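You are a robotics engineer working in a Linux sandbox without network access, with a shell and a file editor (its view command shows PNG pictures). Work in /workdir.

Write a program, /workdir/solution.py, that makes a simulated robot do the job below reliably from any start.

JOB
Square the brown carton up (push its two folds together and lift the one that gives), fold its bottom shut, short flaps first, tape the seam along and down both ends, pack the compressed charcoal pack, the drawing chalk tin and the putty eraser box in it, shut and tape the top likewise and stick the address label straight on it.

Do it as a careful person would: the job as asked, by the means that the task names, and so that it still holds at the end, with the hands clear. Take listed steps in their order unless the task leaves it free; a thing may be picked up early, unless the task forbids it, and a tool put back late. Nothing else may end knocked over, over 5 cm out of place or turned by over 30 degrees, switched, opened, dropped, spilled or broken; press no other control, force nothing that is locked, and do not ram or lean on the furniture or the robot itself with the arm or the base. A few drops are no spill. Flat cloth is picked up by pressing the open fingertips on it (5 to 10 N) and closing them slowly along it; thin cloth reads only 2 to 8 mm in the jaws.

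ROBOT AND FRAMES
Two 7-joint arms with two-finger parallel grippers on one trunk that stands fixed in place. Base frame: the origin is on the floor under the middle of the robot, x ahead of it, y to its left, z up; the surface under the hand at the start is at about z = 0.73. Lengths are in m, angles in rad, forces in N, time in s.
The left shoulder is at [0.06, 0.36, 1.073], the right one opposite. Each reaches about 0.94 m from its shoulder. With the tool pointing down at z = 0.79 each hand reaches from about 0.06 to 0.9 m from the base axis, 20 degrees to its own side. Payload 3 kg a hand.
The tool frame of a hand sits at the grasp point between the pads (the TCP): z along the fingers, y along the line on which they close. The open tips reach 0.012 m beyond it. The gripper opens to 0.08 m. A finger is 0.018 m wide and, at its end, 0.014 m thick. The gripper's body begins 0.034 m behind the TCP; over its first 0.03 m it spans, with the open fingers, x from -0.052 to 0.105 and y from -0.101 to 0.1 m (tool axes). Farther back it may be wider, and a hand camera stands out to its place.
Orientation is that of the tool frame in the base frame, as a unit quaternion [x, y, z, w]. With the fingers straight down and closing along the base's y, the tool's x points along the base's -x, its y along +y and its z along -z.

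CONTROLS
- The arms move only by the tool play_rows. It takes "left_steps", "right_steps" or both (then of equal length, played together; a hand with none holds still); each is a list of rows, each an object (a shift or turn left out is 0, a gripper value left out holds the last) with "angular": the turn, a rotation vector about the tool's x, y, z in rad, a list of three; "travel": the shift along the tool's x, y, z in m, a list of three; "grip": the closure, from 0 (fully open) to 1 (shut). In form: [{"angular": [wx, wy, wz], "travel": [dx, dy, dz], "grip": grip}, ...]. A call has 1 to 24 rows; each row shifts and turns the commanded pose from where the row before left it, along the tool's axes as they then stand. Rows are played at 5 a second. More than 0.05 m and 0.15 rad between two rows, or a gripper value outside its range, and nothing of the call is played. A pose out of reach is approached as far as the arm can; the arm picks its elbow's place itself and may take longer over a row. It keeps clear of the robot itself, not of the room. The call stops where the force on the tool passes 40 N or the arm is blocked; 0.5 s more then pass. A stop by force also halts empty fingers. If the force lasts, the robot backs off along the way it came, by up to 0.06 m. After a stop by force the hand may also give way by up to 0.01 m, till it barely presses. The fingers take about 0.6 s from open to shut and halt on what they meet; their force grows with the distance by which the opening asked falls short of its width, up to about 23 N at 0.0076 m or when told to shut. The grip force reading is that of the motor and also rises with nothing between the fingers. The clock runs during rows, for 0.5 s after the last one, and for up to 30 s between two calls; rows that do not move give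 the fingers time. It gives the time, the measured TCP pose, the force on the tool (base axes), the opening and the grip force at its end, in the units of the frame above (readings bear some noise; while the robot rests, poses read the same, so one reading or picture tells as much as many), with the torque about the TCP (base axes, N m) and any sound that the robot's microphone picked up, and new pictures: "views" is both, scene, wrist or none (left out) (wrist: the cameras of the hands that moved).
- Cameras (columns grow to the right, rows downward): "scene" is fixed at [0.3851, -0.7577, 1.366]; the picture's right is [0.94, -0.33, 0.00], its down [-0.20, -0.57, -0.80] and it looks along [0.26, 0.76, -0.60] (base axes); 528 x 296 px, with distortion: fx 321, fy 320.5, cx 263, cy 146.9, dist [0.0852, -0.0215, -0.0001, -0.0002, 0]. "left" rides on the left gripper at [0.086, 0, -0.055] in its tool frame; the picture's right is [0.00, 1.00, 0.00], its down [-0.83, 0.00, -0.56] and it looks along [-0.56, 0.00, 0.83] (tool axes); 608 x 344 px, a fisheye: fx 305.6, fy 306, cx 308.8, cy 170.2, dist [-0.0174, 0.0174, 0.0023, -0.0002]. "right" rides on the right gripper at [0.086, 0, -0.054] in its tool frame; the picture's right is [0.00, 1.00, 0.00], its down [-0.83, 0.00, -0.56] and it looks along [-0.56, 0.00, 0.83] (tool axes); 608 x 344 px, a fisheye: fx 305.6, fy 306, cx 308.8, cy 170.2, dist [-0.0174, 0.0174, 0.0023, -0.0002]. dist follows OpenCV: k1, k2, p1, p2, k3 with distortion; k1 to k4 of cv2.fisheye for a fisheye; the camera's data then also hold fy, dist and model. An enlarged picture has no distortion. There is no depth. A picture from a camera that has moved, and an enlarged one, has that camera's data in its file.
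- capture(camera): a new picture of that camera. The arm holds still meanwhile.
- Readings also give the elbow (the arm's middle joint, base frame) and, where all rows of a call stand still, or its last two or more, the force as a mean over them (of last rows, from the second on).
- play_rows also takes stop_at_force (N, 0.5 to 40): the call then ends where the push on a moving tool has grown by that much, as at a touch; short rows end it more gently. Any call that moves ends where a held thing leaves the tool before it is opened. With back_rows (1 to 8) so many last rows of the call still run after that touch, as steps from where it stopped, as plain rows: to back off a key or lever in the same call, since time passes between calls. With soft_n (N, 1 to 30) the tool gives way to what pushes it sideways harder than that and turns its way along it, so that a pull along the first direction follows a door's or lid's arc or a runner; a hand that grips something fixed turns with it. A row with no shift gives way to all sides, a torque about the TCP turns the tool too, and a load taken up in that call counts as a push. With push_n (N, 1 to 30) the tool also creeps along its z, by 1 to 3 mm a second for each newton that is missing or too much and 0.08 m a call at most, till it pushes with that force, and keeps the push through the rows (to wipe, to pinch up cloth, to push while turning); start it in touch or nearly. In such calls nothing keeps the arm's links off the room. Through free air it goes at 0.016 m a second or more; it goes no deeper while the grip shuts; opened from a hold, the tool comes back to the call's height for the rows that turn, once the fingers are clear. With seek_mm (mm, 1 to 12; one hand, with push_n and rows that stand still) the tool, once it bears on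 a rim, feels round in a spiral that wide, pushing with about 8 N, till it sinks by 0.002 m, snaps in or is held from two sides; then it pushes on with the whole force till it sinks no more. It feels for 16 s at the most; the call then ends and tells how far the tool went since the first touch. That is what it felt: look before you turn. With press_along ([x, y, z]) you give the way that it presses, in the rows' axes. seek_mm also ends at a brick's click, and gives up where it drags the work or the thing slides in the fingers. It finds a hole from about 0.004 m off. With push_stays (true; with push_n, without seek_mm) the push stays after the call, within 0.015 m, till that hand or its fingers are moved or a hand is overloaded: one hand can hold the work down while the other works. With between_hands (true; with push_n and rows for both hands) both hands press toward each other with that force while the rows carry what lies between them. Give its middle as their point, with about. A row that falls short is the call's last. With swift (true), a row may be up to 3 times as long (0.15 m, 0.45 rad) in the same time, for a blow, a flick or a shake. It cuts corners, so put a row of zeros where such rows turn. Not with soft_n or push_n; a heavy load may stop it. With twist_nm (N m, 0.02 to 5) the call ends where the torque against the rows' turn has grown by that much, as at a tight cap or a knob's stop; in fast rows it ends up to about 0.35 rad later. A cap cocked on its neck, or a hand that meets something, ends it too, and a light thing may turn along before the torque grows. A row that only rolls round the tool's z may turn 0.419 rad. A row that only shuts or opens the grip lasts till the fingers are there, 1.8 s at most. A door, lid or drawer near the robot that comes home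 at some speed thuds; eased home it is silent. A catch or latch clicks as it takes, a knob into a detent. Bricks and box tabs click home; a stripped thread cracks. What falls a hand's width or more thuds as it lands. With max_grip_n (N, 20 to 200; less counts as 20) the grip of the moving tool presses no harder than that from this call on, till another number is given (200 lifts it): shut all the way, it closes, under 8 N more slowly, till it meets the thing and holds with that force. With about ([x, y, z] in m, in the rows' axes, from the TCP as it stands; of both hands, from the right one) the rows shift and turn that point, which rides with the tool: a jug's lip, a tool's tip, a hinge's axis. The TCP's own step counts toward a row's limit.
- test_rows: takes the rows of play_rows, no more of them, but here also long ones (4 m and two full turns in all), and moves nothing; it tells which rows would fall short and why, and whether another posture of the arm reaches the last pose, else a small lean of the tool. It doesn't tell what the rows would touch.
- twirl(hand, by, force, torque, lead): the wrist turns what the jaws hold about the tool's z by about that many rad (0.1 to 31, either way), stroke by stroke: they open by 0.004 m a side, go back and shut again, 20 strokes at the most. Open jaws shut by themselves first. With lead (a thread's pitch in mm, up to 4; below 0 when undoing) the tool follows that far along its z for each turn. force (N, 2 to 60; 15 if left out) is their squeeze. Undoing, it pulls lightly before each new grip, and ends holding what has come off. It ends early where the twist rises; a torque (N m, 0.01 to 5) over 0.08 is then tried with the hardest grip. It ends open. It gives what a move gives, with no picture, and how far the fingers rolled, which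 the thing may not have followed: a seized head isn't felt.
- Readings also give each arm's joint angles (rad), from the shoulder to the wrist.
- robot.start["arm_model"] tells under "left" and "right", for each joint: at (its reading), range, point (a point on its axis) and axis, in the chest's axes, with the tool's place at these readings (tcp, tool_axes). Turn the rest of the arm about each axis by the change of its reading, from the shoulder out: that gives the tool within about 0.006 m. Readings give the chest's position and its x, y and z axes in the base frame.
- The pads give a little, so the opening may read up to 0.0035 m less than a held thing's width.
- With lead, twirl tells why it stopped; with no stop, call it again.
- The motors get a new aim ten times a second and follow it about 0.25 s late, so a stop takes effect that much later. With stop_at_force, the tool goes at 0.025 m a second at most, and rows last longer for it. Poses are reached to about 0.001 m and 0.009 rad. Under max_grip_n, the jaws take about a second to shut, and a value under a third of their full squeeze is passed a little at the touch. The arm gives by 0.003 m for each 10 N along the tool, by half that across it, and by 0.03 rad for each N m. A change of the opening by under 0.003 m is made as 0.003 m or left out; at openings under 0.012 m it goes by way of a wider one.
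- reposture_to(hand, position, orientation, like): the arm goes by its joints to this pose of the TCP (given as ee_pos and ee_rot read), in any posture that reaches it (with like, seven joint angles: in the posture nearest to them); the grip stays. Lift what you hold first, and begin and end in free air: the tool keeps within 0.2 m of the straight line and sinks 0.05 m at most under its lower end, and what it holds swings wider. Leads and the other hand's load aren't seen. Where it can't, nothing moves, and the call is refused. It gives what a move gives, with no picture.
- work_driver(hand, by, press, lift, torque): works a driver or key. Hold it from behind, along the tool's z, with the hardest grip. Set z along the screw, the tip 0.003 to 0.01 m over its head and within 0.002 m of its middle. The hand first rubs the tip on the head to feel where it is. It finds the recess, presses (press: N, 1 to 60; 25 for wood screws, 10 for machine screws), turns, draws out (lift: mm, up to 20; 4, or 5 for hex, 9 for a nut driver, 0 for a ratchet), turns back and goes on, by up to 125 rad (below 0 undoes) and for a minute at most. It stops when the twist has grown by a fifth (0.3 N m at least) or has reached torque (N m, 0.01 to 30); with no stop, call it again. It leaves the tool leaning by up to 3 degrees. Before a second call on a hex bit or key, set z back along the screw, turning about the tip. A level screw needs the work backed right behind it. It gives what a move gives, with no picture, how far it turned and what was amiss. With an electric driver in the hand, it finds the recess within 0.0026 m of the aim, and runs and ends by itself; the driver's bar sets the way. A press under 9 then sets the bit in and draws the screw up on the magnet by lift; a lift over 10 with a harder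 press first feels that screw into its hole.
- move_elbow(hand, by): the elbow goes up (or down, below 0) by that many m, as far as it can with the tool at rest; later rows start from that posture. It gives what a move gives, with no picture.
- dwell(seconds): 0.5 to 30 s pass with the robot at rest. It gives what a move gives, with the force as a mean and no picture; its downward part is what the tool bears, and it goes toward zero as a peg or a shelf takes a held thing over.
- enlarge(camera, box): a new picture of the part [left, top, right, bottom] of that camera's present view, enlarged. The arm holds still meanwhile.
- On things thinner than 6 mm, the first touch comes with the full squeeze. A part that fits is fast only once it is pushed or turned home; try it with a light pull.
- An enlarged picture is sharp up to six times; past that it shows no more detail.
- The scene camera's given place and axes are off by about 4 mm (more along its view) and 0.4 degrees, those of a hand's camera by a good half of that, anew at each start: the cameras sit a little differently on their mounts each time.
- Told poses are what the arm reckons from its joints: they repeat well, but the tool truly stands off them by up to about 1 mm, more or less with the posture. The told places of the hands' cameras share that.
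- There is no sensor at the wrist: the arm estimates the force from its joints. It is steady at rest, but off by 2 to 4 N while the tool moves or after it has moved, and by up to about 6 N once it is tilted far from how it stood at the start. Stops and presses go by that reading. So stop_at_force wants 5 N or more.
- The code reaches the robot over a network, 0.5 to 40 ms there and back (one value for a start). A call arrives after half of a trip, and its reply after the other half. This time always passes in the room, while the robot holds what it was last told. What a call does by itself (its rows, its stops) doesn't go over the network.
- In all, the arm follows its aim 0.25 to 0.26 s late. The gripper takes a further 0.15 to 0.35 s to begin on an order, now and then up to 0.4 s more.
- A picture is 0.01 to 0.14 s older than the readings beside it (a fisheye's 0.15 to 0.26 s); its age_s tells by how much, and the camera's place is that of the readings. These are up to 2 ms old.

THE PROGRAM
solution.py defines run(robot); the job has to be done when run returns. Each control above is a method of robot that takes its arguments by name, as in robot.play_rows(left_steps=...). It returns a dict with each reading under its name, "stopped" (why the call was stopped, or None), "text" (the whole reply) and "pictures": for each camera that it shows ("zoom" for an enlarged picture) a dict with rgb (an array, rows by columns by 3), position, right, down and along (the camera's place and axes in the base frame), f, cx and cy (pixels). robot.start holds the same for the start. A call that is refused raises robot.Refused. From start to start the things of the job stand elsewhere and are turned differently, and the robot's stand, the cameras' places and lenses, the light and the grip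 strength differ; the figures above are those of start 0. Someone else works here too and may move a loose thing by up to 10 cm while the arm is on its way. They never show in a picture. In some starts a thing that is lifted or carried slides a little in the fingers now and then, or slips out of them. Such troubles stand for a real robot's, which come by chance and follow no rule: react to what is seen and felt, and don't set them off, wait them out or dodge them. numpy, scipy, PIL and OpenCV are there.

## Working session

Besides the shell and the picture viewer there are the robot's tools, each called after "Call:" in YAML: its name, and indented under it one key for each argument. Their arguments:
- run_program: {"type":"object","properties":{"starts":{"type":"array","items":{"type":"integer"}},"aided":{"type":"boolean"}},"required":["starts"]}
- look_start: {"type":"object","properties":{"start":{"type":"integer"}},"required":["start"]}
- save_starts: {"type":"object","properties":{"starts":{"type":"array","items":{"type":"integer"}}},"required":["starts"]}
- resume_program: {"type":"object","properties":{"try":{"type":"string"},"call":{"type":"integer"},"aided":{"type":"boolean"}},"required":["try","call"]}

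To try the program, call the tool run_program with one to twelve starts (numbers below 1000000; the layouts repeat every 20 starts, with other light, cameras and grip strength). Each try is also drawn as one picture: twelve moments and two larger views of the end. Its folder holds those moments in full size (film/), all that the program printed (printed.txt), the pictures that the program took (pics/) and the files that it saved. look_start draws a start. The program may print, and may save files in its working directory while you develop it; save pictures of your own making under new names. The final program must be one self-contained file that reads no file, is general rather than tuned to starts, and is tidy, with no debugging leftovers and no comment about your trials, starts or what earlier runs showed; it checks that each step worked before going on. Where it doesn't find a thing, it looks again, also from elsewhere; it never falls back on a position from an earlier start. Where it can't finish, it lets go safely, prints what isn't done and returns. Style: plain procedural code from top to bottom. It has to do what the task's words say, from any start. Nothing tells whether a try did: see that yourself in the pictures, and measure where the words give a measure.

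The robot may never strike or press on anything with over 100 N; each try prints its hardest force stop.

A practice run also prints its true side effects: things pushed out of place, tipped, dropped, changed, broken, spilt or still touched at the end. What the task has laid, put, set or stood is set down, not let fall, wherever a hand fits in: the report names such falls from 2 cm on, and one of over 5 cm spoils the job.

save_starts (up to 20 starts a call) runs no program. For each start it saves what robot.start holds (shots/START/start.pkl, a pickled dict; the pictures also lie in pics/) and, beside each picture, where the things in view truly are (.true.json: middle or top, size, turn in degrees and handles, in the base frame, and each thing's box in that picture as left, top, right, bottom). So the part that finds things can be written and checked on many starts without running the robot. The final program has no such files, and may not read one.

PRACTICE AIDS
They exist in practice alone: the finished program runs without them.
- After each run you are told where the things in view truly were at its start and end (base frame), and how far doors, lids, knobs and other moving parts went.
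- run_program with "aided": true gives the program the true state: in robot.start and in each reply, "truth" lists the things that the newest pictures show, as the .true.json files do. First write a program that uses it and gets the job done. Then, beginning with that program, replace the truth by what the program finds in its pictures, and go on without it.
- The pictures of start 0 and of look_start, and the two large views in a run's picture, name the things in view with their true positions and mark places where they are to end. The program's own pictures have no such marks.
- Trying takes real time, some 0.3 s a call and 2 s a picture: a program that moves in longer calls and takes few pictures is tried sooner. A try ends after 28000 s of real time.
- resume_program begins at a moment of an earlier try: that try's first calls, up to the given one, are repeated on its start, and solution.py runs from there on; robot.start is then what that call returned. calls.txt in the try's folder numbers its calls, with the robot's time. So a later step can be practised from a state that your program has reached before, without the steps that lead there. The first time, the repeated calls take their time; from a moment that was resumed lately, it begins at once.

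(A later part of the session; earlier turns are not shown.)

```bash
cd /workdir && wc -l src/* && cat src/a_head.py src/b_shapes.py
```

```text
  195 src/a_head.py
   69 src/b_shapes.py
  127 src/c_robot.py
  237 src/d_vision.py
  544 src/e_steps.py
   76 src/z_dbg.py
 1248 total
"""Makes up a carton, packs it, tapes it and labels it with two arms.

Poses are 4 x 4 matrices in the base frame. Lengths are in m, angles in degrees, forces in N.
A carton's frame lies in the middle of its four walls, x along the seam and z up.
"""
import cv2
import numpy as np
from scipy.optimize import least_squares
from scipy.spatial.transform import Rotation

LEFT, RIGHT = "left", "right"
HANDS = (LEFT, RIGHT)
SIDE = {LEFT: 1, RIGHT: -1}
X, Y, Z = np.eye(3)
TABLE = 0.73
TIP = 0.012                    # the fingertips reach this far beyond the TCP
FINGER_HALF = 0.009
JAWS = 0.08
WRIST = 0.207                  # behind the TCP
CAMERA = np.array([0.086, 0, -0.055])      # in the tool's frame
OVERHEAD = TABLE + 0.31        # a hand this high clears the carton on its open flaps

CARD = 0.0035
HALF_LENGTH, HALF_WIDTH = 0.11, 0.08       # inside
LONG_HINGE, SHORT_HINGE = 0.0455, 0.042    # above the middle of the walls
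LONG_FLAP, SHORT_FLAP = 0.0815, 0.08
ON_FLAPS = LONG_HINGE + LONG_FLAP          # height of the middle while it stands on open flaps
ON_BOTTOM = LONG_HINGE + CARD / 2
LID = LONG_HINGE + CARD
FLAT_HALF = HALF_LENGTH + HALF_WIDTH
FOLD_GAP = 0.05                # the jaws' opening while they square the carton up
ASKEW = -40                    # the carton's turn at which each hand reaches one short flap

ROLLER = np.array([0.1405, -0.047, 0.032])  # in the tape gun's frame, as it lies on its side
HANDLE = np.array([-0.042, -0.0125, 0.028])
HANDLE_BOX = ((-0.1525, -0.023, 0.015), (-0.0245, -0.003, 0.04))
TAPE_END = 0.046               # how far the tape runs down each end
HUB, HUB_RADIUS = np.array([0.0355, 0.0132, 0.051]), 0.037

BOARD = TABLE + 0.018
GOODS = {"charcoal pack": ("print", (0.13, 0.05, 0.024)),
         "chalk tin": ("teal", (0.095, 0.046, 0.022)),
         "eraser box": ("yellow", (0.066, 0.044, 0.034))}
LABEL_SIZE = (0.114, 0.076)
LABEL_TOP = TABLE + 0.075
LABEL_TAB = LABEL_SIZE[0] / 3  # the end that is held and bends up

STATE = {}


class Trouble(Exception):
    """A step did not go as it should."""


# ---------------------------------------------------------------- geometry

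def shift(x=0.0, y=0.0, z=0.0):
    pose = np.eye(4)
    pose[:3, 3] = x, y, z
    return pose


def turn(axis, degrees):
    pose = np.eye(4)
    pose[:3, :3] = Rotation.from_rotvec(np.radians(degrees) * axis).as_matrix()
    return pose


def placed(x, y, z, yaw):
    return shift(x, y, z) @ turn(Z, yaw)


def raised(pose, height):
    return shift(z=height) @ pose


def apply(pose, points):
    return np.asarray(points, float) @ pose[:3, :3].T + pose[:3, 3]


def yaw_of(pose):
    return np.degrees(np.arctan2(pose[1, 0], pose[0, 0]))


def wrap(degrees, period=360):
    return (degrees + period / 2) % period - period / 2


def sin(degrees):
    return np.sin(np.radians(degrees))


def cos(degrees):
    return np.cos(np.radians(degrees))


def rotation_between(a, b):
    return Rotation.from_matrix(a[:3, :3].T @ b[:3, :3]).as_rotvec()


def apart(a, b):
    """Distance and angle between two poses."""
    return np.linalg.norm(a[:3, 3] - b[:3, 3]), np.degrees(np.linalg.norm(rotation_between(a, b)))


def blend(a, b, share):
    pose = a @ turn(rotation_between(a, b), np.degrees(share))
    pose[:3, 3] = a[:3, 3] + share * (b[:3, 3] - a[:3, 3])
    return pose


DOWN = turn(Y, 180)            # fingers down, the hand's camera toward -x
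REST = {LEFT: shift(0.48, 0.16, 1.1) @ DOWN, RIGHT: shift(0.48, -0.58, 1.1) @ DOWN}


def fingertip(point, attitude, along_x=0.0, along_y=0.0):
    """The tool pose that puts a spot of the fingertips' plane at a point."""
    return shift(*point) @ attitude @ DOWN @ shift(-along_x, -along_y, -TIP)


def lookout(point, heading, distance, dip):
    """The tool pose whose camera has a point in the part of its picture that the fingers leave free."""
    eye = placed(*point, heading) @ shift(-distance * cos(dip), 0, distance * sin(dip))
    return eye @ turn(Y, dip - 64) @ DOWN @ shift(*-CAMERA)


# ---------------------------------------------------------------- where the hands go on the carton

def near_fold_stop(corner, squeeze=0.0):
    """Both fingers against the flat carton's near fold, giving room as the wall over it rises."""
    room = max(FINGER_HALF, 0.051 + (CARD - 0.058 * cos(corner)) / sin(corner))
    return fingertip((squeeze - room, 0, 0.0015), shift())


def far_fold_lift(corner, squeeze=0.0, press=0.0, lean=25):
    """The far fold in the nook of one leaning finger; measured from the near fold, like near_fold_stop."""
    point = (2 * HALF_LENGTH + 2 * HALF_WIDTH * cos(corner) + 0.001 * sin(corner) - squeeze, 0,
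             CARD + 2 * HALF_WIDTH * sin(corner) - 0.001 - press)
    return fingertip(point, turn(Y, np.interp(corner, (50, 90), (lean, 3))) @ turn(Z, 90), 0, -FOLD_GAP / 2)


def flap_pinch(side, outward):
    """Jaws on the edge of a long flap that leans outward by that angle."""
    hinge = shift(0, side * HALF_WIDTH, LONG_HINGE) @ turn(X, -side * outward)
    return hinge @ shift(0, side * CARD / 2, LONG_FLAP - 0.016) @ DOWN


def short_flap_push(hand, angle, reach):
    """One finger of the open hand on the outside of a short flap that is folded in by that angle."""
    end = -SIDE[hand]
    hinge = shift(end * HALF_LENGTH, 0, SHORT_HINGE) @ turn(Y, -end * angle)
    point = apply(hinge, (end * 0.0115, 0, reach))
    return shift(*point) @ turn(Y, end * 25) @ turn(Z, 90) @ DOWN @ shift(0, -end * 0.047, -0.005)


def long_flap_push(hand, angle, reach):
    """Both fingers on the outside of a long flap that is folded in by that angle."""
    point = apply(shift(-HALF_WIDTH, 0, LONG_HINGE) @ turn(Y, angle), (-0.0145, 0, reach))
    return turn(Z, -90 * SIDE[hand]) @ shift(*point) @ turn(Y, -35) @ DOWN @ shift(z=-0.003)


def long_flap_spread(hand, outward, reach=0.06):
    """Both fingers on the inside of a long flap that leans outward by that angle."""
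    point = apply(shift(-HALF_WIDTH, 0, LONG_HINGE) @ turn(Y, -outward), (0, 0, reach))
    return turn(Z, -90 * SIDE[hand]) @ fingertip(point, turn(Y, -20), FINGER_HALF)


def seam_hold(height):
    """A finger on each long flap at the seam's near end."""
    return fingertip((-0.06, 0, LID + height), turn(Y, -25), FINGER_HALF)


def side_hold(height):
    """Both fingers on the left long flap, out of the tape gun's way."""
    return turn(Z, -90) @ fingertip((-0.062, 0, LID + height), turn(Y, -35), FINGER_HALF)


def wall_press(hand, gap, roll, lean):
    """Fingertips end on against a long wall. At roll 0 the cameras hang down; lean lifts the wrists."""
    point = (-HALF_WIDTH - CARD - gap - FINGER_HALF * abs(sin(lean)), 0, 0)
    return turn(Y, roll) @ turn(Z, -90 * SIDE[hand]) @ fingertip(point, turn(Y, lean - 90))


def roller_at(along, height, lean):
    """The tape gun's frame with its roller over the seam and its handle leaning toward the robot."""
    upright = np.eye(4)
    upright[:3, :3] = np.column_stack([-Z, X, -Y])
    return shift(along, 0, LID + height) @ turn(Y, -lean) @ upright @ shift(*-ROLLER)


def label_hold(crease, pitch):
    """Jaws on the label's tab, pitched down along the label; crease is the frame where the tab ends."""
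    return crease @ turn(Y, pitch - 90) @ turn(Z, -90) @ DOWN @ shift(z=-0.02 - TIP)


# ---------------------------------------------------------------- shapes, as arrays of four-cornered faces

BLOCK_FACES = np.array([[[int(bit) for bit in f"{corner:03b}"] for corner in face] for face in
                        ((0, 1, 3, 2), (4, 5, 7, 6), (0, 1, 5, 4), (2, 3, 7, 6), (0, 2, 6, 4), (1, 3, 7, 5))])


def block(pose, low, high):
    return apply(pose, np.where(BLOCK_FACES, high, low))


def carton_shape(corner=90, upper=(0, 0, 0, 0), lower=0):
    """corner is the angle between the walls; upper, how far the left, right, far and near flaps are folded in."""
    x, y = HALF_WIDTH * cos(corner), HALF_WIDTH * sin(corner)
    walls = ((placed(x, y, 0, 0), HALF_LENGTH, LONG_HINGE, LONG_FLAP),
             (placed(-x, -y, 0, 180), HALF_LENGTH, LONG_HINGE, LONG_FLAP),
             (placed(HALF_LENGTH, 0, 0, corner - 180), HALF_WIDTH, SHORT_HINGE, SHORT_FLAP),
             (placed(-HALF_LENGTH, 0, 0, corner), HALF_WIDTH, SHORT_HINGE, SHORT_FLAP))
    faces = []
    for (wall, half, hinge, flap), fold in zip(walls, upper):
        faces.append(block(wall, (-half, 0, -hinge), (half, CARD, hinge)))
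        for end, angle in ((wall, fold), (wall @ turn(Y, 180), lower)):
            faces.append(block(end @ shift(z=hinge) @ turn(X, angle), (0.002 - half, 0, 0), (half - 0.002, CARD, flap)))
    return np.concatenate(faces)


def lying_frame(x, y, yaw, corner):
    """The carton's frame when it lies on the long wall whose middle is at x, y."""
    return placed(x, y, TABLE + CARD, yaw) @ turn(X, 90) @ shift(HALF_WIDTH * cos(corner), HALF_WIDTH * sin(corner))


def lying_shape(x, y, yaw, corner):
    return apply(lying_frame(x, y, yaw, corner), carton_shape(corner))


def flat_shape(x, y, yaw, corner=2):
    """The flat carton, with the middle between its two folds at x, y."""
    return lying_shape(x - HALF_WIDTH * cos(yaw), y - HALF_WIDTH * sin(yaw), yaw, corner)


def standing_shape(x, y, yaw, corner, *upper):
    return apply(placed(x, y, TABLE + ON_FLAPS, yaw), carton_shape(corner, upper))


def upright_shape(x, y, yaw, corner, *upper):
    return apply(placed(x, y, TABLE + ON_BOTTOM, yaw), carton_shape(corner, upper, 90))


def gun_shape(x, y, yaw):
    """The tape gun's red parts: its handle, and the hub of the roll."""
    pose = placed(x, y, TABLE, yaw)
    rim = [HUB + HUB_RADIUS * np.array([cos(angle), sin(angle), 0]) for angle in range(0, 361, 20)]
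    return np.concatenate([block(pose, *HANDLE_BOX), apply(pose, [[HUB] + rim[i:i + 3] for i in range(0, 18, 2)])])


def sheet_shape(length, width, height):
    """The shape of a level rectangle, by its x, y and yaw."""
    corners = [[(x * length / 2, y * width / 2, 0) for x, y in ((-1, -1), (1, -1), (1, 1), (-1, 1))]]
    return lambda x, y, yaw: apply(placed(x, y, height, yaw), corners)


def goods_shape(name, foot):
    """The coloured part of a thing whose underside is at that height, by its x, y and yaw."""
    colour, (length, width, height) = GOODS[name]
    if colour == "print":
        return sheet_shape(length - 0.006, width - 0.006, foot + height)
    half = np.array([length / 2 - 0.001, width / 2 - 0.001])
    return lambda x, y, yaw: block(placed(x, y, foot, yaw), (*-half, 0), (*half, height - 0.001))
```

```bash
cd /workdir && cat src/c_robot.py
```

```text
# ---------------------------------------------------------------- moving

def call(control, **arguments):
    reply = getattr(STATE["robot"], control)(**arguments)
    STATE["readings"].update(reply)
    return reply


def reading(hand, name):
    return STATE["readings"][f"{hand}_{name}"]


def force(hand):
    return np.array(reading(hand, "contact_force"))


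def tool(hand):
    pose = shift(*reading(hand, "ee_pos"))
    pose[:3, :3] = Rotation.from_quat(reading(hand, "ee_rot")).as_matrix()
    return pose


def aim(hand):
    return STATE["aim"][hand]


def play(paths, speed=0.22, spin=40, gap=None, touch=None):
    """Takes the hands through their poses in step. With touch, tells whether a push of that force ended the move."""
    hands = list(paths)
    track = [[aim(hand) for hand in hands]]
    for goals in zip(*paths.values()):
        legs = list(zip(track[-1], goals))
        seconds = max(np.max(np.divide(apart(*leg), (speed, spin))) for leg in legs)
        count = max(1, int(np.ceil(5 * seconds - 1e-6)))
        track += [[blend(*leg, (row + 1) / count) for leg in legs] for row in range(count)]

    for first in range(1, len(track), 24):
        arguments = {"stop_at_force": touch} if touch else {}
        for index, hand in enumerate(hands):
            poses = [row[index] for row in track[first - 1:first + 24]]
            arguments[f"{hand}_steps"] = [
                {"travel": (np.linalg.inv(a) @ b)[:3, 3].tolist(), "angular": rotation_between(a, b).tolist(),
                 **({} if gap is None else {"grip": 1 - gap / JAWS})} for a, b in zip(poses, poses[1:])]
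            STATE["aim"][hand] = poses[-1]
        reply = call("play_rows", **arguments)
        STATE["heard"] += reply["text"]
        short = "out of reach" in reply["text"] or any(apart(tool(hand), aim(hand))[0] > 0.025 for hand in hands)
        if reply["stopped"] or short:
            STATE["aim"].update({hand: tool(hand) for hand in hands})
            if "left the tool" in reply["text"]:
                note_loss(hands)
            elif touch and reply["stopped"]:
                return True
            raise Trouble(reply["stopped"] or "a pose is out of reach")
    return False


def note_loss(hands):
    """Whatever the hands held is to be looked for under them."""
    for hand in hands:
        name, STATE["held"][hand] = STATE["held"][hand], None
        if name:
            STATE[name] = (*tool(hand)[:2, 3], STATE[name][2])


def move(hand, *poses, **options):
    return play({hand: poses}, **options)


def both(pose_of, rows, **options):
    """Moves both hands through pose_of(hand, *row)."""
    return play({hand: [pose_of(hand, *row) for row in rows] for hand in HANDS}, **options)


def set_jaws(hand, gap):
    move(hand, aim(hand), gap=gap)
    return reading(hand, "opening")


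def lean_and_heading(pose):
    """Splits a hand's attitude, so that its wrist can be led round the side on which it turns freely."""
    axis = np.cross(-Z, pose[:3, 2])
    size = np.linalg.norm(axis) + 1e-9
    lean = axis / size * np.degrees(np.arctan2(size, -pose[2, 2]))
    return lean, yaw_of(turn(lean, -1) @ pose @ DOWN)


def lift_elbow(hand):
    """Brings an elbow that has swung out back up, where it is clear of the room and of the other arm."""
    shoulder = np.add(STATE["readings"]["chest position"], (0.06, SIDE[hand] * 0.36, 0))
    arm = apply(tool(hand), (0, 0, -WRIST)) - shoulder
    arm /= np.linalg.norm(arm)
    bend = reading(hand, "elbow") - shoulder
    bend -= (bend @ arm) * arm
    drop = np.linalg.norm(bend) * np.hypot(*arm[:2]) - bend[2]
    if drop > 0.03:
        try:
            call("move_elbow", hand=hand, by=float(drop))
        except STATE["robot"].Refused:
            pass


def travel(goals, height=OVERHEAD, gap=None):
    """Takes each hand up to a height, over to its goal and down to it, and lets it settle there."""
    paths = {}
    for hand, goal in goals.items():
        lift_elbow(hand)
        ends = [np.r_[pose[:2, 3], max(pose[2, 3], height), np.r_[lean_and_heading(pose)]] for pose in (aim(hand), goal)]
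        paths[hand] = [shift(*spot[:3]) @ turn(spot[3:6], 1) @ turn(Z, spot[6]) @ DOWN
                       for spot in np.linspace(*ends, 4)] + [goal] * 3
    play(paths, gap=gap)
    STATE["aim"].update({hand: tool(hand) for hand in goals})


def rest(*hands):
    goals = {hand: REST[hand] for hand in hands if apart(aim(hand), REST[hand])[0] > 0.01}
    if goals:
        travel(goals)
        for hand in goals:
            lift_elbow(hand)


def expect(condition, complaint):
    if not condition:
        raise Trouble(complaint)
```

```bash
cd /workdir && cat src/d_vision.py
```

```text
# ---------------------------------------------------------------- seeing

SURE, LIKELY = 0.8, 0.55       # shares of an outline that match


def ramp(values, zero, one):
    return np.clip((values - zero) / (one - zero), 0, 1)


def disc(size):
    return cv2.getStructuringElement(cv2.MORPH_ELLIPSE, (size, size))


def project(view, points):
    """Fisheye pixels of points in the base frame."""
    x, y, z = np.moveaxis(apply(np.linalg.inv(view["camera"]), points), -1, 0)
    radius = np.hypot(x, y) + 1e-9
    angle = np.arctan2(radius, z)
    scale = angle * np.polyval([*view["dist"][3::-1], 1], angle ** 2) / radius
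    return np.stack([view["cx"] + view["f"] * x * scale, view["cy"] + view["fy"] * y * scale], axis=-1)


def make_view(hand, picture, tool, opening):
    """A picture with its camera's pose, its colours balanced on the green table, and the fingers blanked out."""
    view = {key: picture[key] for key in ("f", "fy", "cx", "cy", "dist")}
    told = np.eye(4)
    told[:3] = np.column_stack([picture[key] for key in ("right", "down", "along", "position")])
    told[:3, :3] = Rotation.from_matrix(told[:3, :3]).as_matrix()
    view.update(hand=hand, told=told, camera=told @ STATE["mount"][hand])

    logs = np.log(cv2.GaussianBlur(np.asarray(picture["rgb"], np.float32), (0, 0), 0.6) + 3)
    red, blue = logs[..., 0] - logs[..., 1], logs[..., 2] - logs[..., 1]
    greenish = (red > -0.36) & (red < -0.12) & (blue < 0.03) & (logs[..., 1] > 3.7)
    if greenish.mean() > 0.08:
        STATE["green"][hand] = np.median(logs[greenish], axis=0)
    logs = logs - STATE["green"][hand]
    view.update(red=logs[..., 0] - logs[..., 1] - 0.21, blue=logs[..., 2] - logs[..., 1] - 0.14,
                light=logs.mean(axis=2), hidden=np.zeros(red.shape, np.uint8))

    for side in (-1, 1):
        finger = [(x, side * (opening / 2 + y), z) for x in (-0.014, 0.014)
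                  for y, z in ((-0.002, 0.015), (0.018, 0.015), (-0.002, -0.034), (0.042, -0.034))]
        cv2.fillConvexPoly(view["hidden"], cv2.convexHull(project(view, apply(tool, finger)).astype(np.int32)), 1)
    return view


def colour_map(view, colour):
    """How well each pixel fits a colour, from 0 to 1; not a number where the fingers hide the view."""
    red, blue, light = view["red"], view["blue"], view["light"]
    yellow = np.minimum(ramp(blue, -0.35, -0.75), ramp(red + 0.3 * blue, 0.06, -0.02))
    if colour in ("light", "blue"):
        fits = view[colour]
    elif colour == "brown":
        fits = np.minimum(ramp(red, -0.15, 0.13), ramp(blue, -0.1, -0.22)) * (1 - yellow)
    elif colour == "green":
        fits = ramp(np.hypot(red + 0.21, blue + 0.14), 0.18, 0.1)
    elif colour == "red":
        fits = np.minimum(ramp(red, 0.3, 0.8), ramp(red + blue, -0.1, 0.5))
    elif colour == "yellow":
        fits = yellow * ramp(red, -0.12, 0)
    elif colour == "teal":
        fits = ramp(red, -0.28, -0.5) * ramp(light, -2.1, -1.7)
    elif colour == "print":
        ground = cv2.morphologyEx(light, cv2.MORPH_OPEN, disc(9))
        tint = cv2.dilate(np.hypot(*(cv2.blur(hue, (5, 5)) for hue in (red, blue))), disc(3))
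        fits = ramp(np.exp(light) - np.exp(ground), 0.08, 0.2) * ramp(ground, 0.1, -0.1) * ramp(tint, 0.22, 0.16)
    else:
        fits = ramp(light, 0.15, 0.55) * ramp(np.hypot(red, blue), 0.26, 0.1)
    if colour in ("yellow", "teal", "print", "white"):
        fits = cv2.morphologyEx(fits, cv2.MORPH_CLOSE, disc(21 if colour == "print" else 9))
    return np.where(view["hidden"], np.nan, fits).astype(np.float32)


def sample(view, colour, points):
    """The colour's fit at a table of points in the base frame; not a number where they are out of sight."""
    if ("map", colour) not in view:
        view["map", colour] = colour_map(view, colour)
    pixels = project(view, points).astype(np.float32)
    return cv2.remap(view["map", colour], pixels[..., 0], pixels[..., 1], cv2.INTER_LINEAR, borderValue=np.nan)


def on_edges(faces, edge, share):
    starts, ends = faces.reshape(-1, 3), np.roll(faces, -1, axis=1).reshape(-1, 3)
    return starts[edge] + share[:, None] * (ends - starts)[edge]


def outline(faces, view):
    """Spots on a shape's outline in a view: each one's edge, its share along that edge, and the way outward."""
    eye = view["camera"][:3, 3]
    runs = (np.roll(faces, -1, axis=1) - faces).reshape(-1, 3)
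    counts = np.round(np.linalg.norm(runs, axis=1) / 0.008).astype(int)
    edge = np.repeat(np.arange(len(runs)), counts)
    share = np.concatenate([(np.arange(count) + 0.5) / max(count, 1) for count in counts])
    rays = on_edges(faces, edge, share) - eye
    across = np.cross(runs[edge], rays)
    across /= np.linalg.norm(across, axis=1, keepdims=True)
    fences = np.cross(faces - eye, runs.reshape(faces.shape)).reshape(-1, 3)

    def covered(step):
        sides = ((rays + step * across) @ fences.T > 0).reshape(len(rays), -1, 4).sum(axis=2)
        return (sides % 4 == 0).any(axis=1)

    ahead, behind = covered(0.0003) | covered(0.005), covered(-0.0003) | covered(-0.005)
    keep = ahead != behind
    return edge[keep], share[keep], np.where(ahead[:, None], -across, across)[keep]


def edge_targets(faces, view, colour, span):
    """Where the colour ends near each visible spot of the outline, as (edge, share, way outward, point, offset)."""
    edge, share, outward = outline(faces, view)
    points = on_edges(faces, edge, share)
    offsets = np.arange(-span - 0.004, span + 0.00401, 0.00025)
    profiles = sample(view, colour, points[:, None] + offsets[:, None] * outward[:, None])
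    seen = ~np.isnan(profiles[:, np.abs(offsets) < 0.004]).any(axis=1)
    kernel = np.sign(np.arange(16, -17, -1)) * np.hanning(35)[1:-1]
    drops = np.lib.stride_tricks.sliding_window_view(profiles, 33, axis=1) @ kernel / kernel[:16].sum()
    drops = np.nan_to_num(drops) * (1 - 0.3 * np.abs(offsets[16:-16]) / span)
    found = seen & (drops.max(axis=1) > 0.2)
    offset = offsets[16:-16][drops.argmax(axis=1)]
    targets = points + offset[:, None] * outward
    match = (found & (np.abs(offset) < 0.003)).sum() / max(seen.sum(), 0.4 * len(seen), 1)
    return edge[found], share[found], outward[found], targets[found], match


def mount_error(numbers):
    return shift(*numbers[:3]) @ turn(numbers[3:], 1)


def fit(views, colour, shape, guess, spread, mounts=False):
    """Adjusts a shape's numbers till its outline lies on the colour's edges. Gives them, and the share that matches.

    With mounts, six more numbers for each hand tell how its camera sits off the told place.
    """
    count = len(guess)
    guess = np.r_[guess, np.zeros(12 * mounts)]
    spread = np.r_[spread, np.tile(np.repeat((0.001, 0.1), 3), 2 * mounts)]

    def faces_in_views(steps):
        numbers = guess + steps * spread
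        faces = shape(*numbers[:count])
        if not mounts:
            return [faces] * len(views)
        errors = dict(zip(HANDS, numbers[count:].reshape(2, 6)))
        return [apply(view["camera"] @ np.linalg.inv(view["told"] @ mount_error(errors[view["hand"]])), faces)
                for view in views]

    def misses(steps):
        return np.concatenate([steps] + [1000 * np.sum((on_edges(faces, edge, share) - points) * outward, axis=1)
                                         for faces, (edge, share, outward, points, _) in zip(faces_in_views(steps), targets)])

    best = np.zeros(len(guess))
    for span in (0.02, 0.012, 0.006, 0.004):
        targets = [edge_targets(faces, view, colour, span) for faces, view in zip(faces_in_views(best), views)]
        best = least_squares(misses, best, loss="cauchy", f_scale=200 * span, max_nfev=8).x
    match = np.mean([edge_targets(faces, view, colour, 0.006)[-1] for faces, view in zip(faces_in_views(best), views)])
    return guess + best * spread, match


def search(views, colour, shape, guess, reach, yaws, step):
    """The x, y and yaw on a grid round the guess at which the shape best fits the colour."""
    line = np.arange(-np.ceil(reach / step), np.ceil(reach / step) + 1) * step
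    moves = np.array([(x, y, 0) for x in line for y in line if np.hypot(x, y) < reach + step])
    best = (-np.inf, guess)
    for yaw in yaws:
        faces = shape(*guess[:2], guess[2] + yaw, *guess[3:])
        scores = np.zeros(len(moves))
        for view in views:
            edge, share, outward = outline(faces, view)
            pick = np.linspace(0, len(edge) - 1, 60).astype(int)
            points = on_edges(faces, edge[pick], share[pick]) + moves[:, None]
            for side in (-1, 1):
                fits = sample(view, colour, points + side * step * outward[pick])
                scores -= side * np.nan_to_num(fits - 0.5).mean(axis=1)
        if scores.max() > best[0]:
            x, y, _ = moves[scores.argmax()]
            best = (scores.max(), (guess[0] + x, guess[1] + y, guess[2] + yaw, *guess[3:]))
    return best[1]


def pictures(hands):
    return [make_view(hand, call("capture", camera=hand)["pictures"][hand], tool(hand), reading(hand, "opening"))
            for hand in hands]


def look_at(point, hands, heading, distance, dip):
    """Pictures of a point, each hand looking from its own side."""
    travel({hand: lookout(point, -SIDE[hand] * heading, distance, dip) for hand in hands})
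    return pictures(hands)


def spot(views, colour, shape, guess, spread, reach=0.13, yaws=range(-30, 31, 10), step=0.012):
    """Fits a shape at the guess, and searches round it where that is no good."""
    numbers, match = fit(views, colour, shape, guess, spread)
    if match > SURE:
        return numbers, match
    searched = fit(views, colour, shape, search(views, colour, shape, guess, reach, yaws, step), spread)
    return searched if searched[1] > match else (numbers, match)


def find_carton(shape, guess, spread, height):
    """Looks at the carton with both hands' cameras, from further sides if need be."""
    for heading, distance, reach in ((45, 0.45, 0.13), (65, 0.5, 0.2), (55, 0.42, 0.3)):
        STATE["views"] = look_at((*STATE["carton"][:2], TABLE + height), HANDS, heading, distance, 46)
        numbers, match = spot(STATE["views"], "brown", shape, (*STATE["carton"], *guess), (0.03, 0.03, 10, *spread), reach)
        if match > LIKELY:
            STATE["carton"] = numbers[:3]
            return numbers
    raise Trouble("the carton is not seen as it should be")


def find_small(hand, name, colour, shape, reach=0.13):
    """Looks for a thing with one hand's camera, from further sides if need be."""
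    x, y, _ = STATE[name]
    for heading, distance, wider in ((0, 0.36, 0), (50, 0.4, 0.05), (-40, 0.5, 0.2)):
        views = look_at((x, y, TABLE + 0.03), [hand], heading, distance, 64)
        numbers, match = spot(views, colour, shape, STATE[name], (0.03, 0.03, 20), reach + wider, range(-180, 180, 15), 0.01)
        if match > LIKELY:
            STATE[name] = numbers
            return
    raise Trouble(f"the {name} is not to be seen")


def hover_over(hand, name, colour, shape, hover_of, gap):
    """Brings a hand close to a thing, till a look from there shows the thing where the hand expects it."""
    for _ in range(4):
        travel({hand: hover_of(*STATE[name])}, TABLE + 0.2, gap)
        numbers, match = spot(pictures([hand]), colour, shape, STATE[name], (0.03, 0.03, 20), step=0.008)
        if match <= LIKELY:
            find_small(hand, name, colour, shape)
            continue
        distance, angle = apart(hover_of(*numbers), hover_of(*STATE[name]))
        STATE[name] = numbers
        if distance < 0.012 and angle < 6:
            return numbers
    raise Trouble(f"the {name} is not seen clearly enough")
```

```bash
cd /workdir && sed -n 1,300p src/e_steps.py
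```

```text
# ---------------------------------------------------------------- making room

def survey():
    """Finds the flat carton and the free part of the table, and learns how the hands' cameras sit."""
    travel({LEFT: shift(0.38, -0.08, 1.12) @ DOWN, RIGHT: shift(0.38, -0.55, 1.12) @ DOWN})
    overview = pictures(HANDS)
    flat = search(overview, "brown", flat_shape, (0.62, -0.2, -90), 0.25, range(-90, 90, 10), 0.02)
    flat, match = fit(overview, "brown", flat_shape, flat, (0.03, 0.03, 10))
    STATE["carton"] = flat
    flat = find_flat()
    views = overview + STATE["views"] + look_at((*flat[:2], TABLE), HANDS, 105, 0.45, 46)
    numbers, match = fit(views, "brown", flat_shape, flat, (0.03, 0.03, 10), mounts=True)
    expect(match > LIKELY, "the pictures of the flat carton do not agree")
    STATE["mount"] = {hand: mount_error(error) for hand, error in zip(HANDS, numbers[3:].reshape(2, 6))}
    plan_places(overview, numbers[:3])


def find_flat():
    """The flat carton, turned so that x leads past the slot in its upper layer to the fold that lifts."""
    x, y, yaw = find_carton(flat_shape, (), (), 0)
    slot = np.array([[(along, side * across, 0.01) for along in np.arange(-0.038, -0.022, 0.001)]
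                     for across in np.arange(0.06, 0.115, 0.005) for side in (-1, 1)])
    depth = []
    for end in (0, 180):
        light = np.concatenate([sample(view, "light", apply(placed(x, y, TABLE, yaw + end), slot)) for view in STATE["views"]])
        depth.append(np.nanmean(np.ptp(light, axis=1)))
    if depth[1] > depth[0]:
        STATE["carton"], _ = fit(STATE["views"], "brown", flat_shape, (x, y, wrap(yaw + 180)), (0.03, 0.03, 10))
    return STATE["carton"]


def plan_places(overview, flat):
    """Sets the places for each part of the work by the table's edges and the things on its left."""
    xs, ys = np.arange(0.3, 0.9, 0.005), np.arange(-1.1, 0.3, 0.005)
    grid = np.stack(np.meshgrid(xs, ys, TABLE, indexing="ij"), axis=-1)[:, :, 0]
    left, right = (sample(view, "green", grid) for view in overview)
    patch = np.ones((5, 5), np.uint8)
    green = cv2.morphologyEx((np.fmax(left, right) > 0.5).astype(np.uint8), cv2.MORPH_OPEN, patch)
    expect(green.sum() > 2000, "the table is not seen")
    front = np.percentile(xs[green.argmax(axis=0)][green.any(axis=0)], 20)
    near = (xs > front + 0.02) & (xs < max(0.74, front + 0.25))
    right_edge = np.median(ys[green[near].argmax(axis=1)])

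    on_flat = (np.abs(apply(np.linalg.inv(placed(flat[0], flat[1], 0, flat[2])), grid)[..., :2])
               < (FLAT_HALF + 0.008, ON_FLAPS + 0.008)).all(axis=-1)
    taken = cv2.morphologyEx(((left < 0.5) & ~on_flat & (ys > flat[1])).astype(np.uint8), cv2.MORPH_OPEN, patch)
    limit = min(ys[taken[near].any(axis=0)], default=ys[-1])

    STATE["place"] = {"flat": (max(0.62, front + 0.155), min(limit, 0.1) - 0.12 - FLAT_HALF, -90),
                      "folding": (max(0.59, front + 0.09), min(-0.16, limit - 0.155), ASKEW),
                      "taping": (max(0.62, front + 0.125), min(-0.17, limit - 0.215), 0),
                      "turned": (max(0.56, front + 0.145), min(-0.22, limit - 0.29), 0),
                      "aside": (front + 0.19, max(right_edge + 0.1, min(-0.66, limit - 0.73)), 0)}
    STATE["tape gun"] = search(overview[1:], "red", gun_shape, (front + 0.2, -0.5, 0), 0.25, range(-180, 180, 15), 0.01)
    STATE["address label"] = (front + 0.28, limit + 0.12, 0)
    STATE.update({name: (front + 0.12, limit + 0.11, 90) for name in GOODS})


def gun_grasp(x, y, yaw):
    return placed(x, y, TABLE, yaw) @ shift(*HANDLE) @ DOWN


def take_gun():
    found = hover_over(RIGHT, "tape gun", "red", gun_shape, lambda *gun: raised(gun_grasp(*gun), 0.17), 0.056)
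    STATE["place"].setdefault("gun's own", found)
    grasp = gun_grasp(*found)
    move(RIGHT, raised(grasp, 0.055))
    expect(not move(RIGHT, grasp, touch=12), "the hand met something over the tape gun's handle")
    expect(0.017 < set_jaws(RIGHT, 0) < 0.027, "the tape gun's handle is not in the jaws")
    STATE["held"][RIGHT] = "tape gun"
    move(RIGHT, raised(grasp, 0.02), speed=0.08)


def lay_gun(place):
    grasp = gun_grasp(*STATE["place"][place])
    travel({RIGHT: raised(grasp, 0.02)}, 0)
    move(RIGHT, raised(grasp, -0.001), touch=10)
    set_jaws(RIGHT, 0.056)
    STATE["held"][RIGHT] = None
    STATE["tape gun"] = STATE["place"][place]
    move(RIGHT, raised(grasp, 0.17))


def gun_aside():
    rest(LEFT)
    take_gun()
    lay_gun("aside")


def lay_out_flat():
    """Slides the flat carton under two fingertips to where both its folds can be reached."""
    goal = STATE["place"]["flat"]
    for _ in range(4):
        x, y, yaw = find_flat()
        swing = np.clip(wrap(goal[2] - yaw), -90, 90)
        if np.hypot(x - goal[0], y - goal[1]) < 0.015 and abs(swing) < 6:
            return

        def press(x, y, heading):
            return fingertip((x, y, TABLE + 0.0045), turn(Z, heading))

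        start, inner = press(x, y, -swing / 2), min(x, goal[0])
        travel({LEFT: REST[LEFT], RIGHT: raised(start, 0.03)}, gap=JAWS)
        move(RIGHT, start, speed=0.03)
        move(RIGHT, press(inner, goal[1], -swing / 2), press(inner, goal[1], swing / 2), press(*goal[:2], swing / 2),
             speed=0.08, spin=25)
        move(RIGHT, raised(aim(RIGHT), 0.03), speed=0.08)
        STATE["carton"] = (*goal[:2], yaw + swing)
    raise Trouble("the flat carton does not slide into place")


# ---------------------------------------------------------------- making up the carton

def squeeze_force(frame):
    return (force(RIGHT) - force(LEFT)) @ frame[:3, 0] / 2


def break_folds_open(near, lean):
    """Pushes the two folds together and lifts the far one. Tells whether it gave."""
    def flat_pose(hand, squeeze, lift=0.0):
        if hand == LEFT:
            return near @ near_fold_stop(2, squeeze)
        point = (2 * FLAT_HALF - squeeze, 0, 0.0015 + 0.014 * sin(lean) + lift)
        return near @ fingertip(point, turn(Y, lean) @ turn(Z, 90), 0, -FOLD_GAP / 2)

    def rising_pose(hand, corner, squeeze):
        return near @ (near_fold_stop(corner, squeeze) if hand == LEFT else far_fold_lift(corner, squeeze, lean=lean))

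    travel({hand: raised(flat_pose(hand, -0.011), 0.025) for hand in HANDS}, gap=FOLD_GAP)
    expect(not both(flat_pose, [(-0.011,)], touch=12), "a hand met something beside the flat carton")
    idle = squeeze_force(near)
    both(flat_pose, [(0.003,), (0.003, 0.018)], speed=0.025)
    for squeeze in np.arange(0.005, 0.022, 0.002):
        both(flat_pose, [(squeeze, 0.018)], speed=0.025)
        if squeeze_force(near) - idle > 22:
            break
    both(rising_pose, [(14, squeeze), (20, squeeze / 2), (30, 0.001), (40, 0)], speed=0.05)
    if squeeze_force(near) - idle < 9:
        return True
    both(flat_pose, [(0.005, 0.03), (0.003,), (-0.011,)], speed=0.05)
    return False


def square_up():
    """Opens the flat carton into a tube, and bends it past square so that it springs back to square."""
    x, y, yaw = STATE["carton"]
    near = placed(x, y, TABLE, yaw) @ shift(-FLAT_HALF)
    expect(any(break_folds_open(near, lean) for lean in (25, 20, 30)), "neither fold of the flat carton gives")

    def pose(hand, corner, press=0.0):
        slid = near @ shift(np.interp(corner, (40, 90), (0, 0.04)))
        return slid @ (near_fold_stop(corner) if hand == LEFT else far_fold_lift(corner, press=press))

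    both(pose, [(corner,) for corner in (50, 55, 60, 70, 80, 90)], speed=0.075)
    move(RIGHT, pose(RIGHT, 90, 0.003), speed=0.015)
    move(LEFT, *[near @ shift(-back, 0, up) @ np.linalg.inv(near) @ aim(LEFT) for back, up in ((0.02, 0), (0.06, 0.08), (0.2, 0.25))])
    move(RIGHT, *[pose(RIGHT, corner, 0.003) for corner in range(95, 136, 5)], speed=0.05)
    call("dwell", seconds=8)
    move(RIGHT, *[pose(RIGHT, corner, 0.0025) for corner in range(130, 89, -5)], speed=0.05)
    move(RIGHT, pose(RIGHT, 90, -0.008), speed=0.01)
    STATE["carton"] = (*apply(near, (HALF_LENGTH + 0.055, 0, 0))[:2], yaw)
    corner = find_carton(lying_shape, (90,), (20,), 0.08)[3]
    expect(abs(corner - 90) < 12, "the carton does not stay square")


def stand_up():
    """Takes the lying tube by its upper flap and stands it on end, its bottom flaps up."""
    x, y, yaw, corner = find_carton(lying_shape, (90,), (20,), 0.08)
    goal = STATE["place"]["folding"]
    start = lying_frame(x, y, yaw, corner) @ shift(HALF_WIDTH * cos(corner)) @ flap_pinch(1, 0)
    end = placed(goal[0], goal[1], TABLE + ON_FLAPS, ASKEW) @ flap_pinch(1, 0)
    rest(RIGHT)
    travel({LEFT: start @ shift(z=-0.05)}, gap=0.056)
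    move(LEFT, start, speed=0.1)
    pinch_flap(LEFT)

    between = np.array([min(goal[0], 0.58), goal[1] + 0.03])
    path = []
    for pitch, share, room in ((15, 0, 0.003), (30, 0, 0.008), (45, 0, 0.01), (60, 0, 0.01),
                               (75, 0.1, 0.012), (90, 0.4, 0.015), (90, 1, 0.015)):
        height = TABLE + room + ON_FLAPS * sin(pitch) + (HALF_WIDTH + CARD) * cos(pitch)
        pose = placed(0, 0, height, yaw + share * (ASKEW - yaw)) @ turn(X, 90 - pitch) @ flap_pinch(1, 0)
        pose[:2, 3] = start[:2, 3] + (between - start[:2, 3]) * pitch / 90 + (end[:2, 3] - between) * share
        path.append(pose)
    move(LEFT, *path, speed=0.1, spin=28)
    move(LEFT, end, speed=0.025)
    release_flap(LEFT)
    STATE.update(carton=goal, flaps=(0, 0, 0, 0), upright=False)
    find_box()


def pinch_flap(hand):
    expect(0.0015 < set_jaws(hand, 0) < 0.006, "the flap is not in the jaws")
    STATE["held"][hand] = "carton"


def release_flap(hand):
    set_jaws(hand, 0.04)
    STATE["held"][hand] = None
    move(hand, aim(hand) @ shift(z=-0.05))


def box_frame(x, y, yaw):
    return placed(x, y, TABLE + (ON_BOTTOM if STATE["upright"] else ON_FLAPS), yaw)


def find_box():
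    """The frame of the carton as it stands. Notes how far its upper flaps are folded in."""
    shape = upright_shape if STATE["upright"] else standing_shape
    numbers = find_carton(shape, (90, *STATE["flaps"]), (4, 10, 10, 10, 10), 0.07 if STATE["upright"] else 0.14)
    STATE["flaps"] = tuple(numbers[4:])
    return box_frame(*numbers[:3])


def carry(place):
    """Takes the standing carton by its right flap to a place."""
    find_box()
    start, goal = np.array(STATE["carton"]), np.array(STATE["place"][place])
    if np.hypot(*(start - goal)[:2]) < 0.012 and abs(start[2] - goal[2]) < 5:
        return
    grasp = flap_pinch(-1, -STATE["flaps"][1])
    lift = 0 if STATE["packed"] else 0.004
    travel({LEFT: REST[LEFT], RIGHT: box_frame(*start) @ grasp @ shift(z=-0.05)}, gap=0.048)
    move(RIGHT, box_frame(*start) @ grasp, speed=0.1)
    pinch_flap(RIGHT)
    move(RIGHT, *[raised(box_frame(*spot), lift) @ grasp for spot in np.linspace(start, goal, 5)],
         box_frame(*goal) @ grasp, speed=0.075, spin=23)
    release_flap(RIGHT)
    STATE["carton"] = goal
    x, y = find_box()[:2, 3]
    expect(np.hypot(x - goal[0], y - goal[1]) < 0.03 and abs(STATE["carton"][2] - goal[2]) < 12, "the carton did not follow the hand")


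def fold_short_flaps():
    """Both hands bend the short flaps well past level, so that they spring back to level."""
    carry("folding")
    box = box_frame(*STATE["carton"])

    def pose(hand, angle):
        return box @ short_flap_push(hand, angle, np.interp(angle, (0, 90, 150), (0.06, 0.05, 0.04)))

    travel({hand: raised(pose(hand, -25), 0.04) for hand in HANDS}, TABLE + 0.33, JAWS)
    both(pose, [(angle,) for angle in (-25, *range(0, 141, 10), 153)], speed=0.05)
    call("dwell", seconds=8)
    both(pose, [(angle,) for angle in range(140, 59, -10)], speed=0.1)
    STATE["flaps"] = (*STATE["flaps"][:2], 88, 88)
    find_box()
    expect(min(STATE["flaps"][2:]) > 70, "a short flap does not stay down")


def fold_long_flaps():
    carry("taping")
    box = box_frame(*STATE["carton"])
    first = min(STATE["flaps"][:2]) - 22

    def pose(hand, angle):
        return box @ long_flap_push(hand, angle, np.interp(angle, (0, 90), (0.06, 0.05)))

    travel({hand: box @ long_flap_push(hand, first, 0.11) for hand in HANDS}, gap=0.072)
    both(pose, [(angle,) for angle in np.linspace(first, 94, 11)], speed=0.05)
    call("dwell", seconds=8)
    both(pose, [(angle,) for angle in (75, 60, 45, 30)], speed=0.1)
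    STATE["flaps"] = (53, 53, 88, 88)
    find_box()
    expect(min(STATE["flaps"][:2]) > 40, "a long flap does not stay down")


def taped_share(box, points):
    """The share of some points on the carton's middle line that are more orange than the card beside them."""
    gains = []
    for view in STATE["views"]:
        middle, left, right = sample(view, "blue", apply(box, [np.add(points, (0, aside, 0)) for aside in (0, 0.045, -0.045)]))
        gains.append((left + right) / 2 - middle)
    return np.mean(np.fmax.reduce(gains) > 0.1)


def gun_pose(along, height, lean, aside=0.0):
    return box_frame(*STATE["carton"]) @ shift(y=-aside) @ roller_at(along, height, lean) @ STATE["gun grip"]


def roll(*spots, **options):
    move(RIGHT, *[gun_pose(*spot) for spot in spots], **options)
    expect(reading(RIGHT, "opening") < 0.0245, "the tape gun has twisted in the jaws")


def press_on_wall(end, height, lean):
    """Brings the roller against an end wall till it presses. Tells where it is aimed then."""
    idle = reading(RIGHT, "moment")[1]
    lever = (roller_at(0, 0, lean) @ shift(*HANDLE))[2, 3] - LID
    for along in end * np.arange(0.118, 0.111, -0.002):
        roll(*[(along, height, lean)] * 2, speed=0.03)
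        print("PRESS", along, round(end * (idle - reading(RIGHT, "moment")[1]) / lever, 1), reading(RIGHT, "opening"), reading(RIGHT, "grasp_force"))
        if end * (idle - reading(RIGHT, "moment")[1]) / lever > 4:
            break
    return along


def press_on_lid(along):
    """Lowers the roller till it presses. That tells where along its handle the gun is held."""
    idle = force(RIGHT)[2]
```

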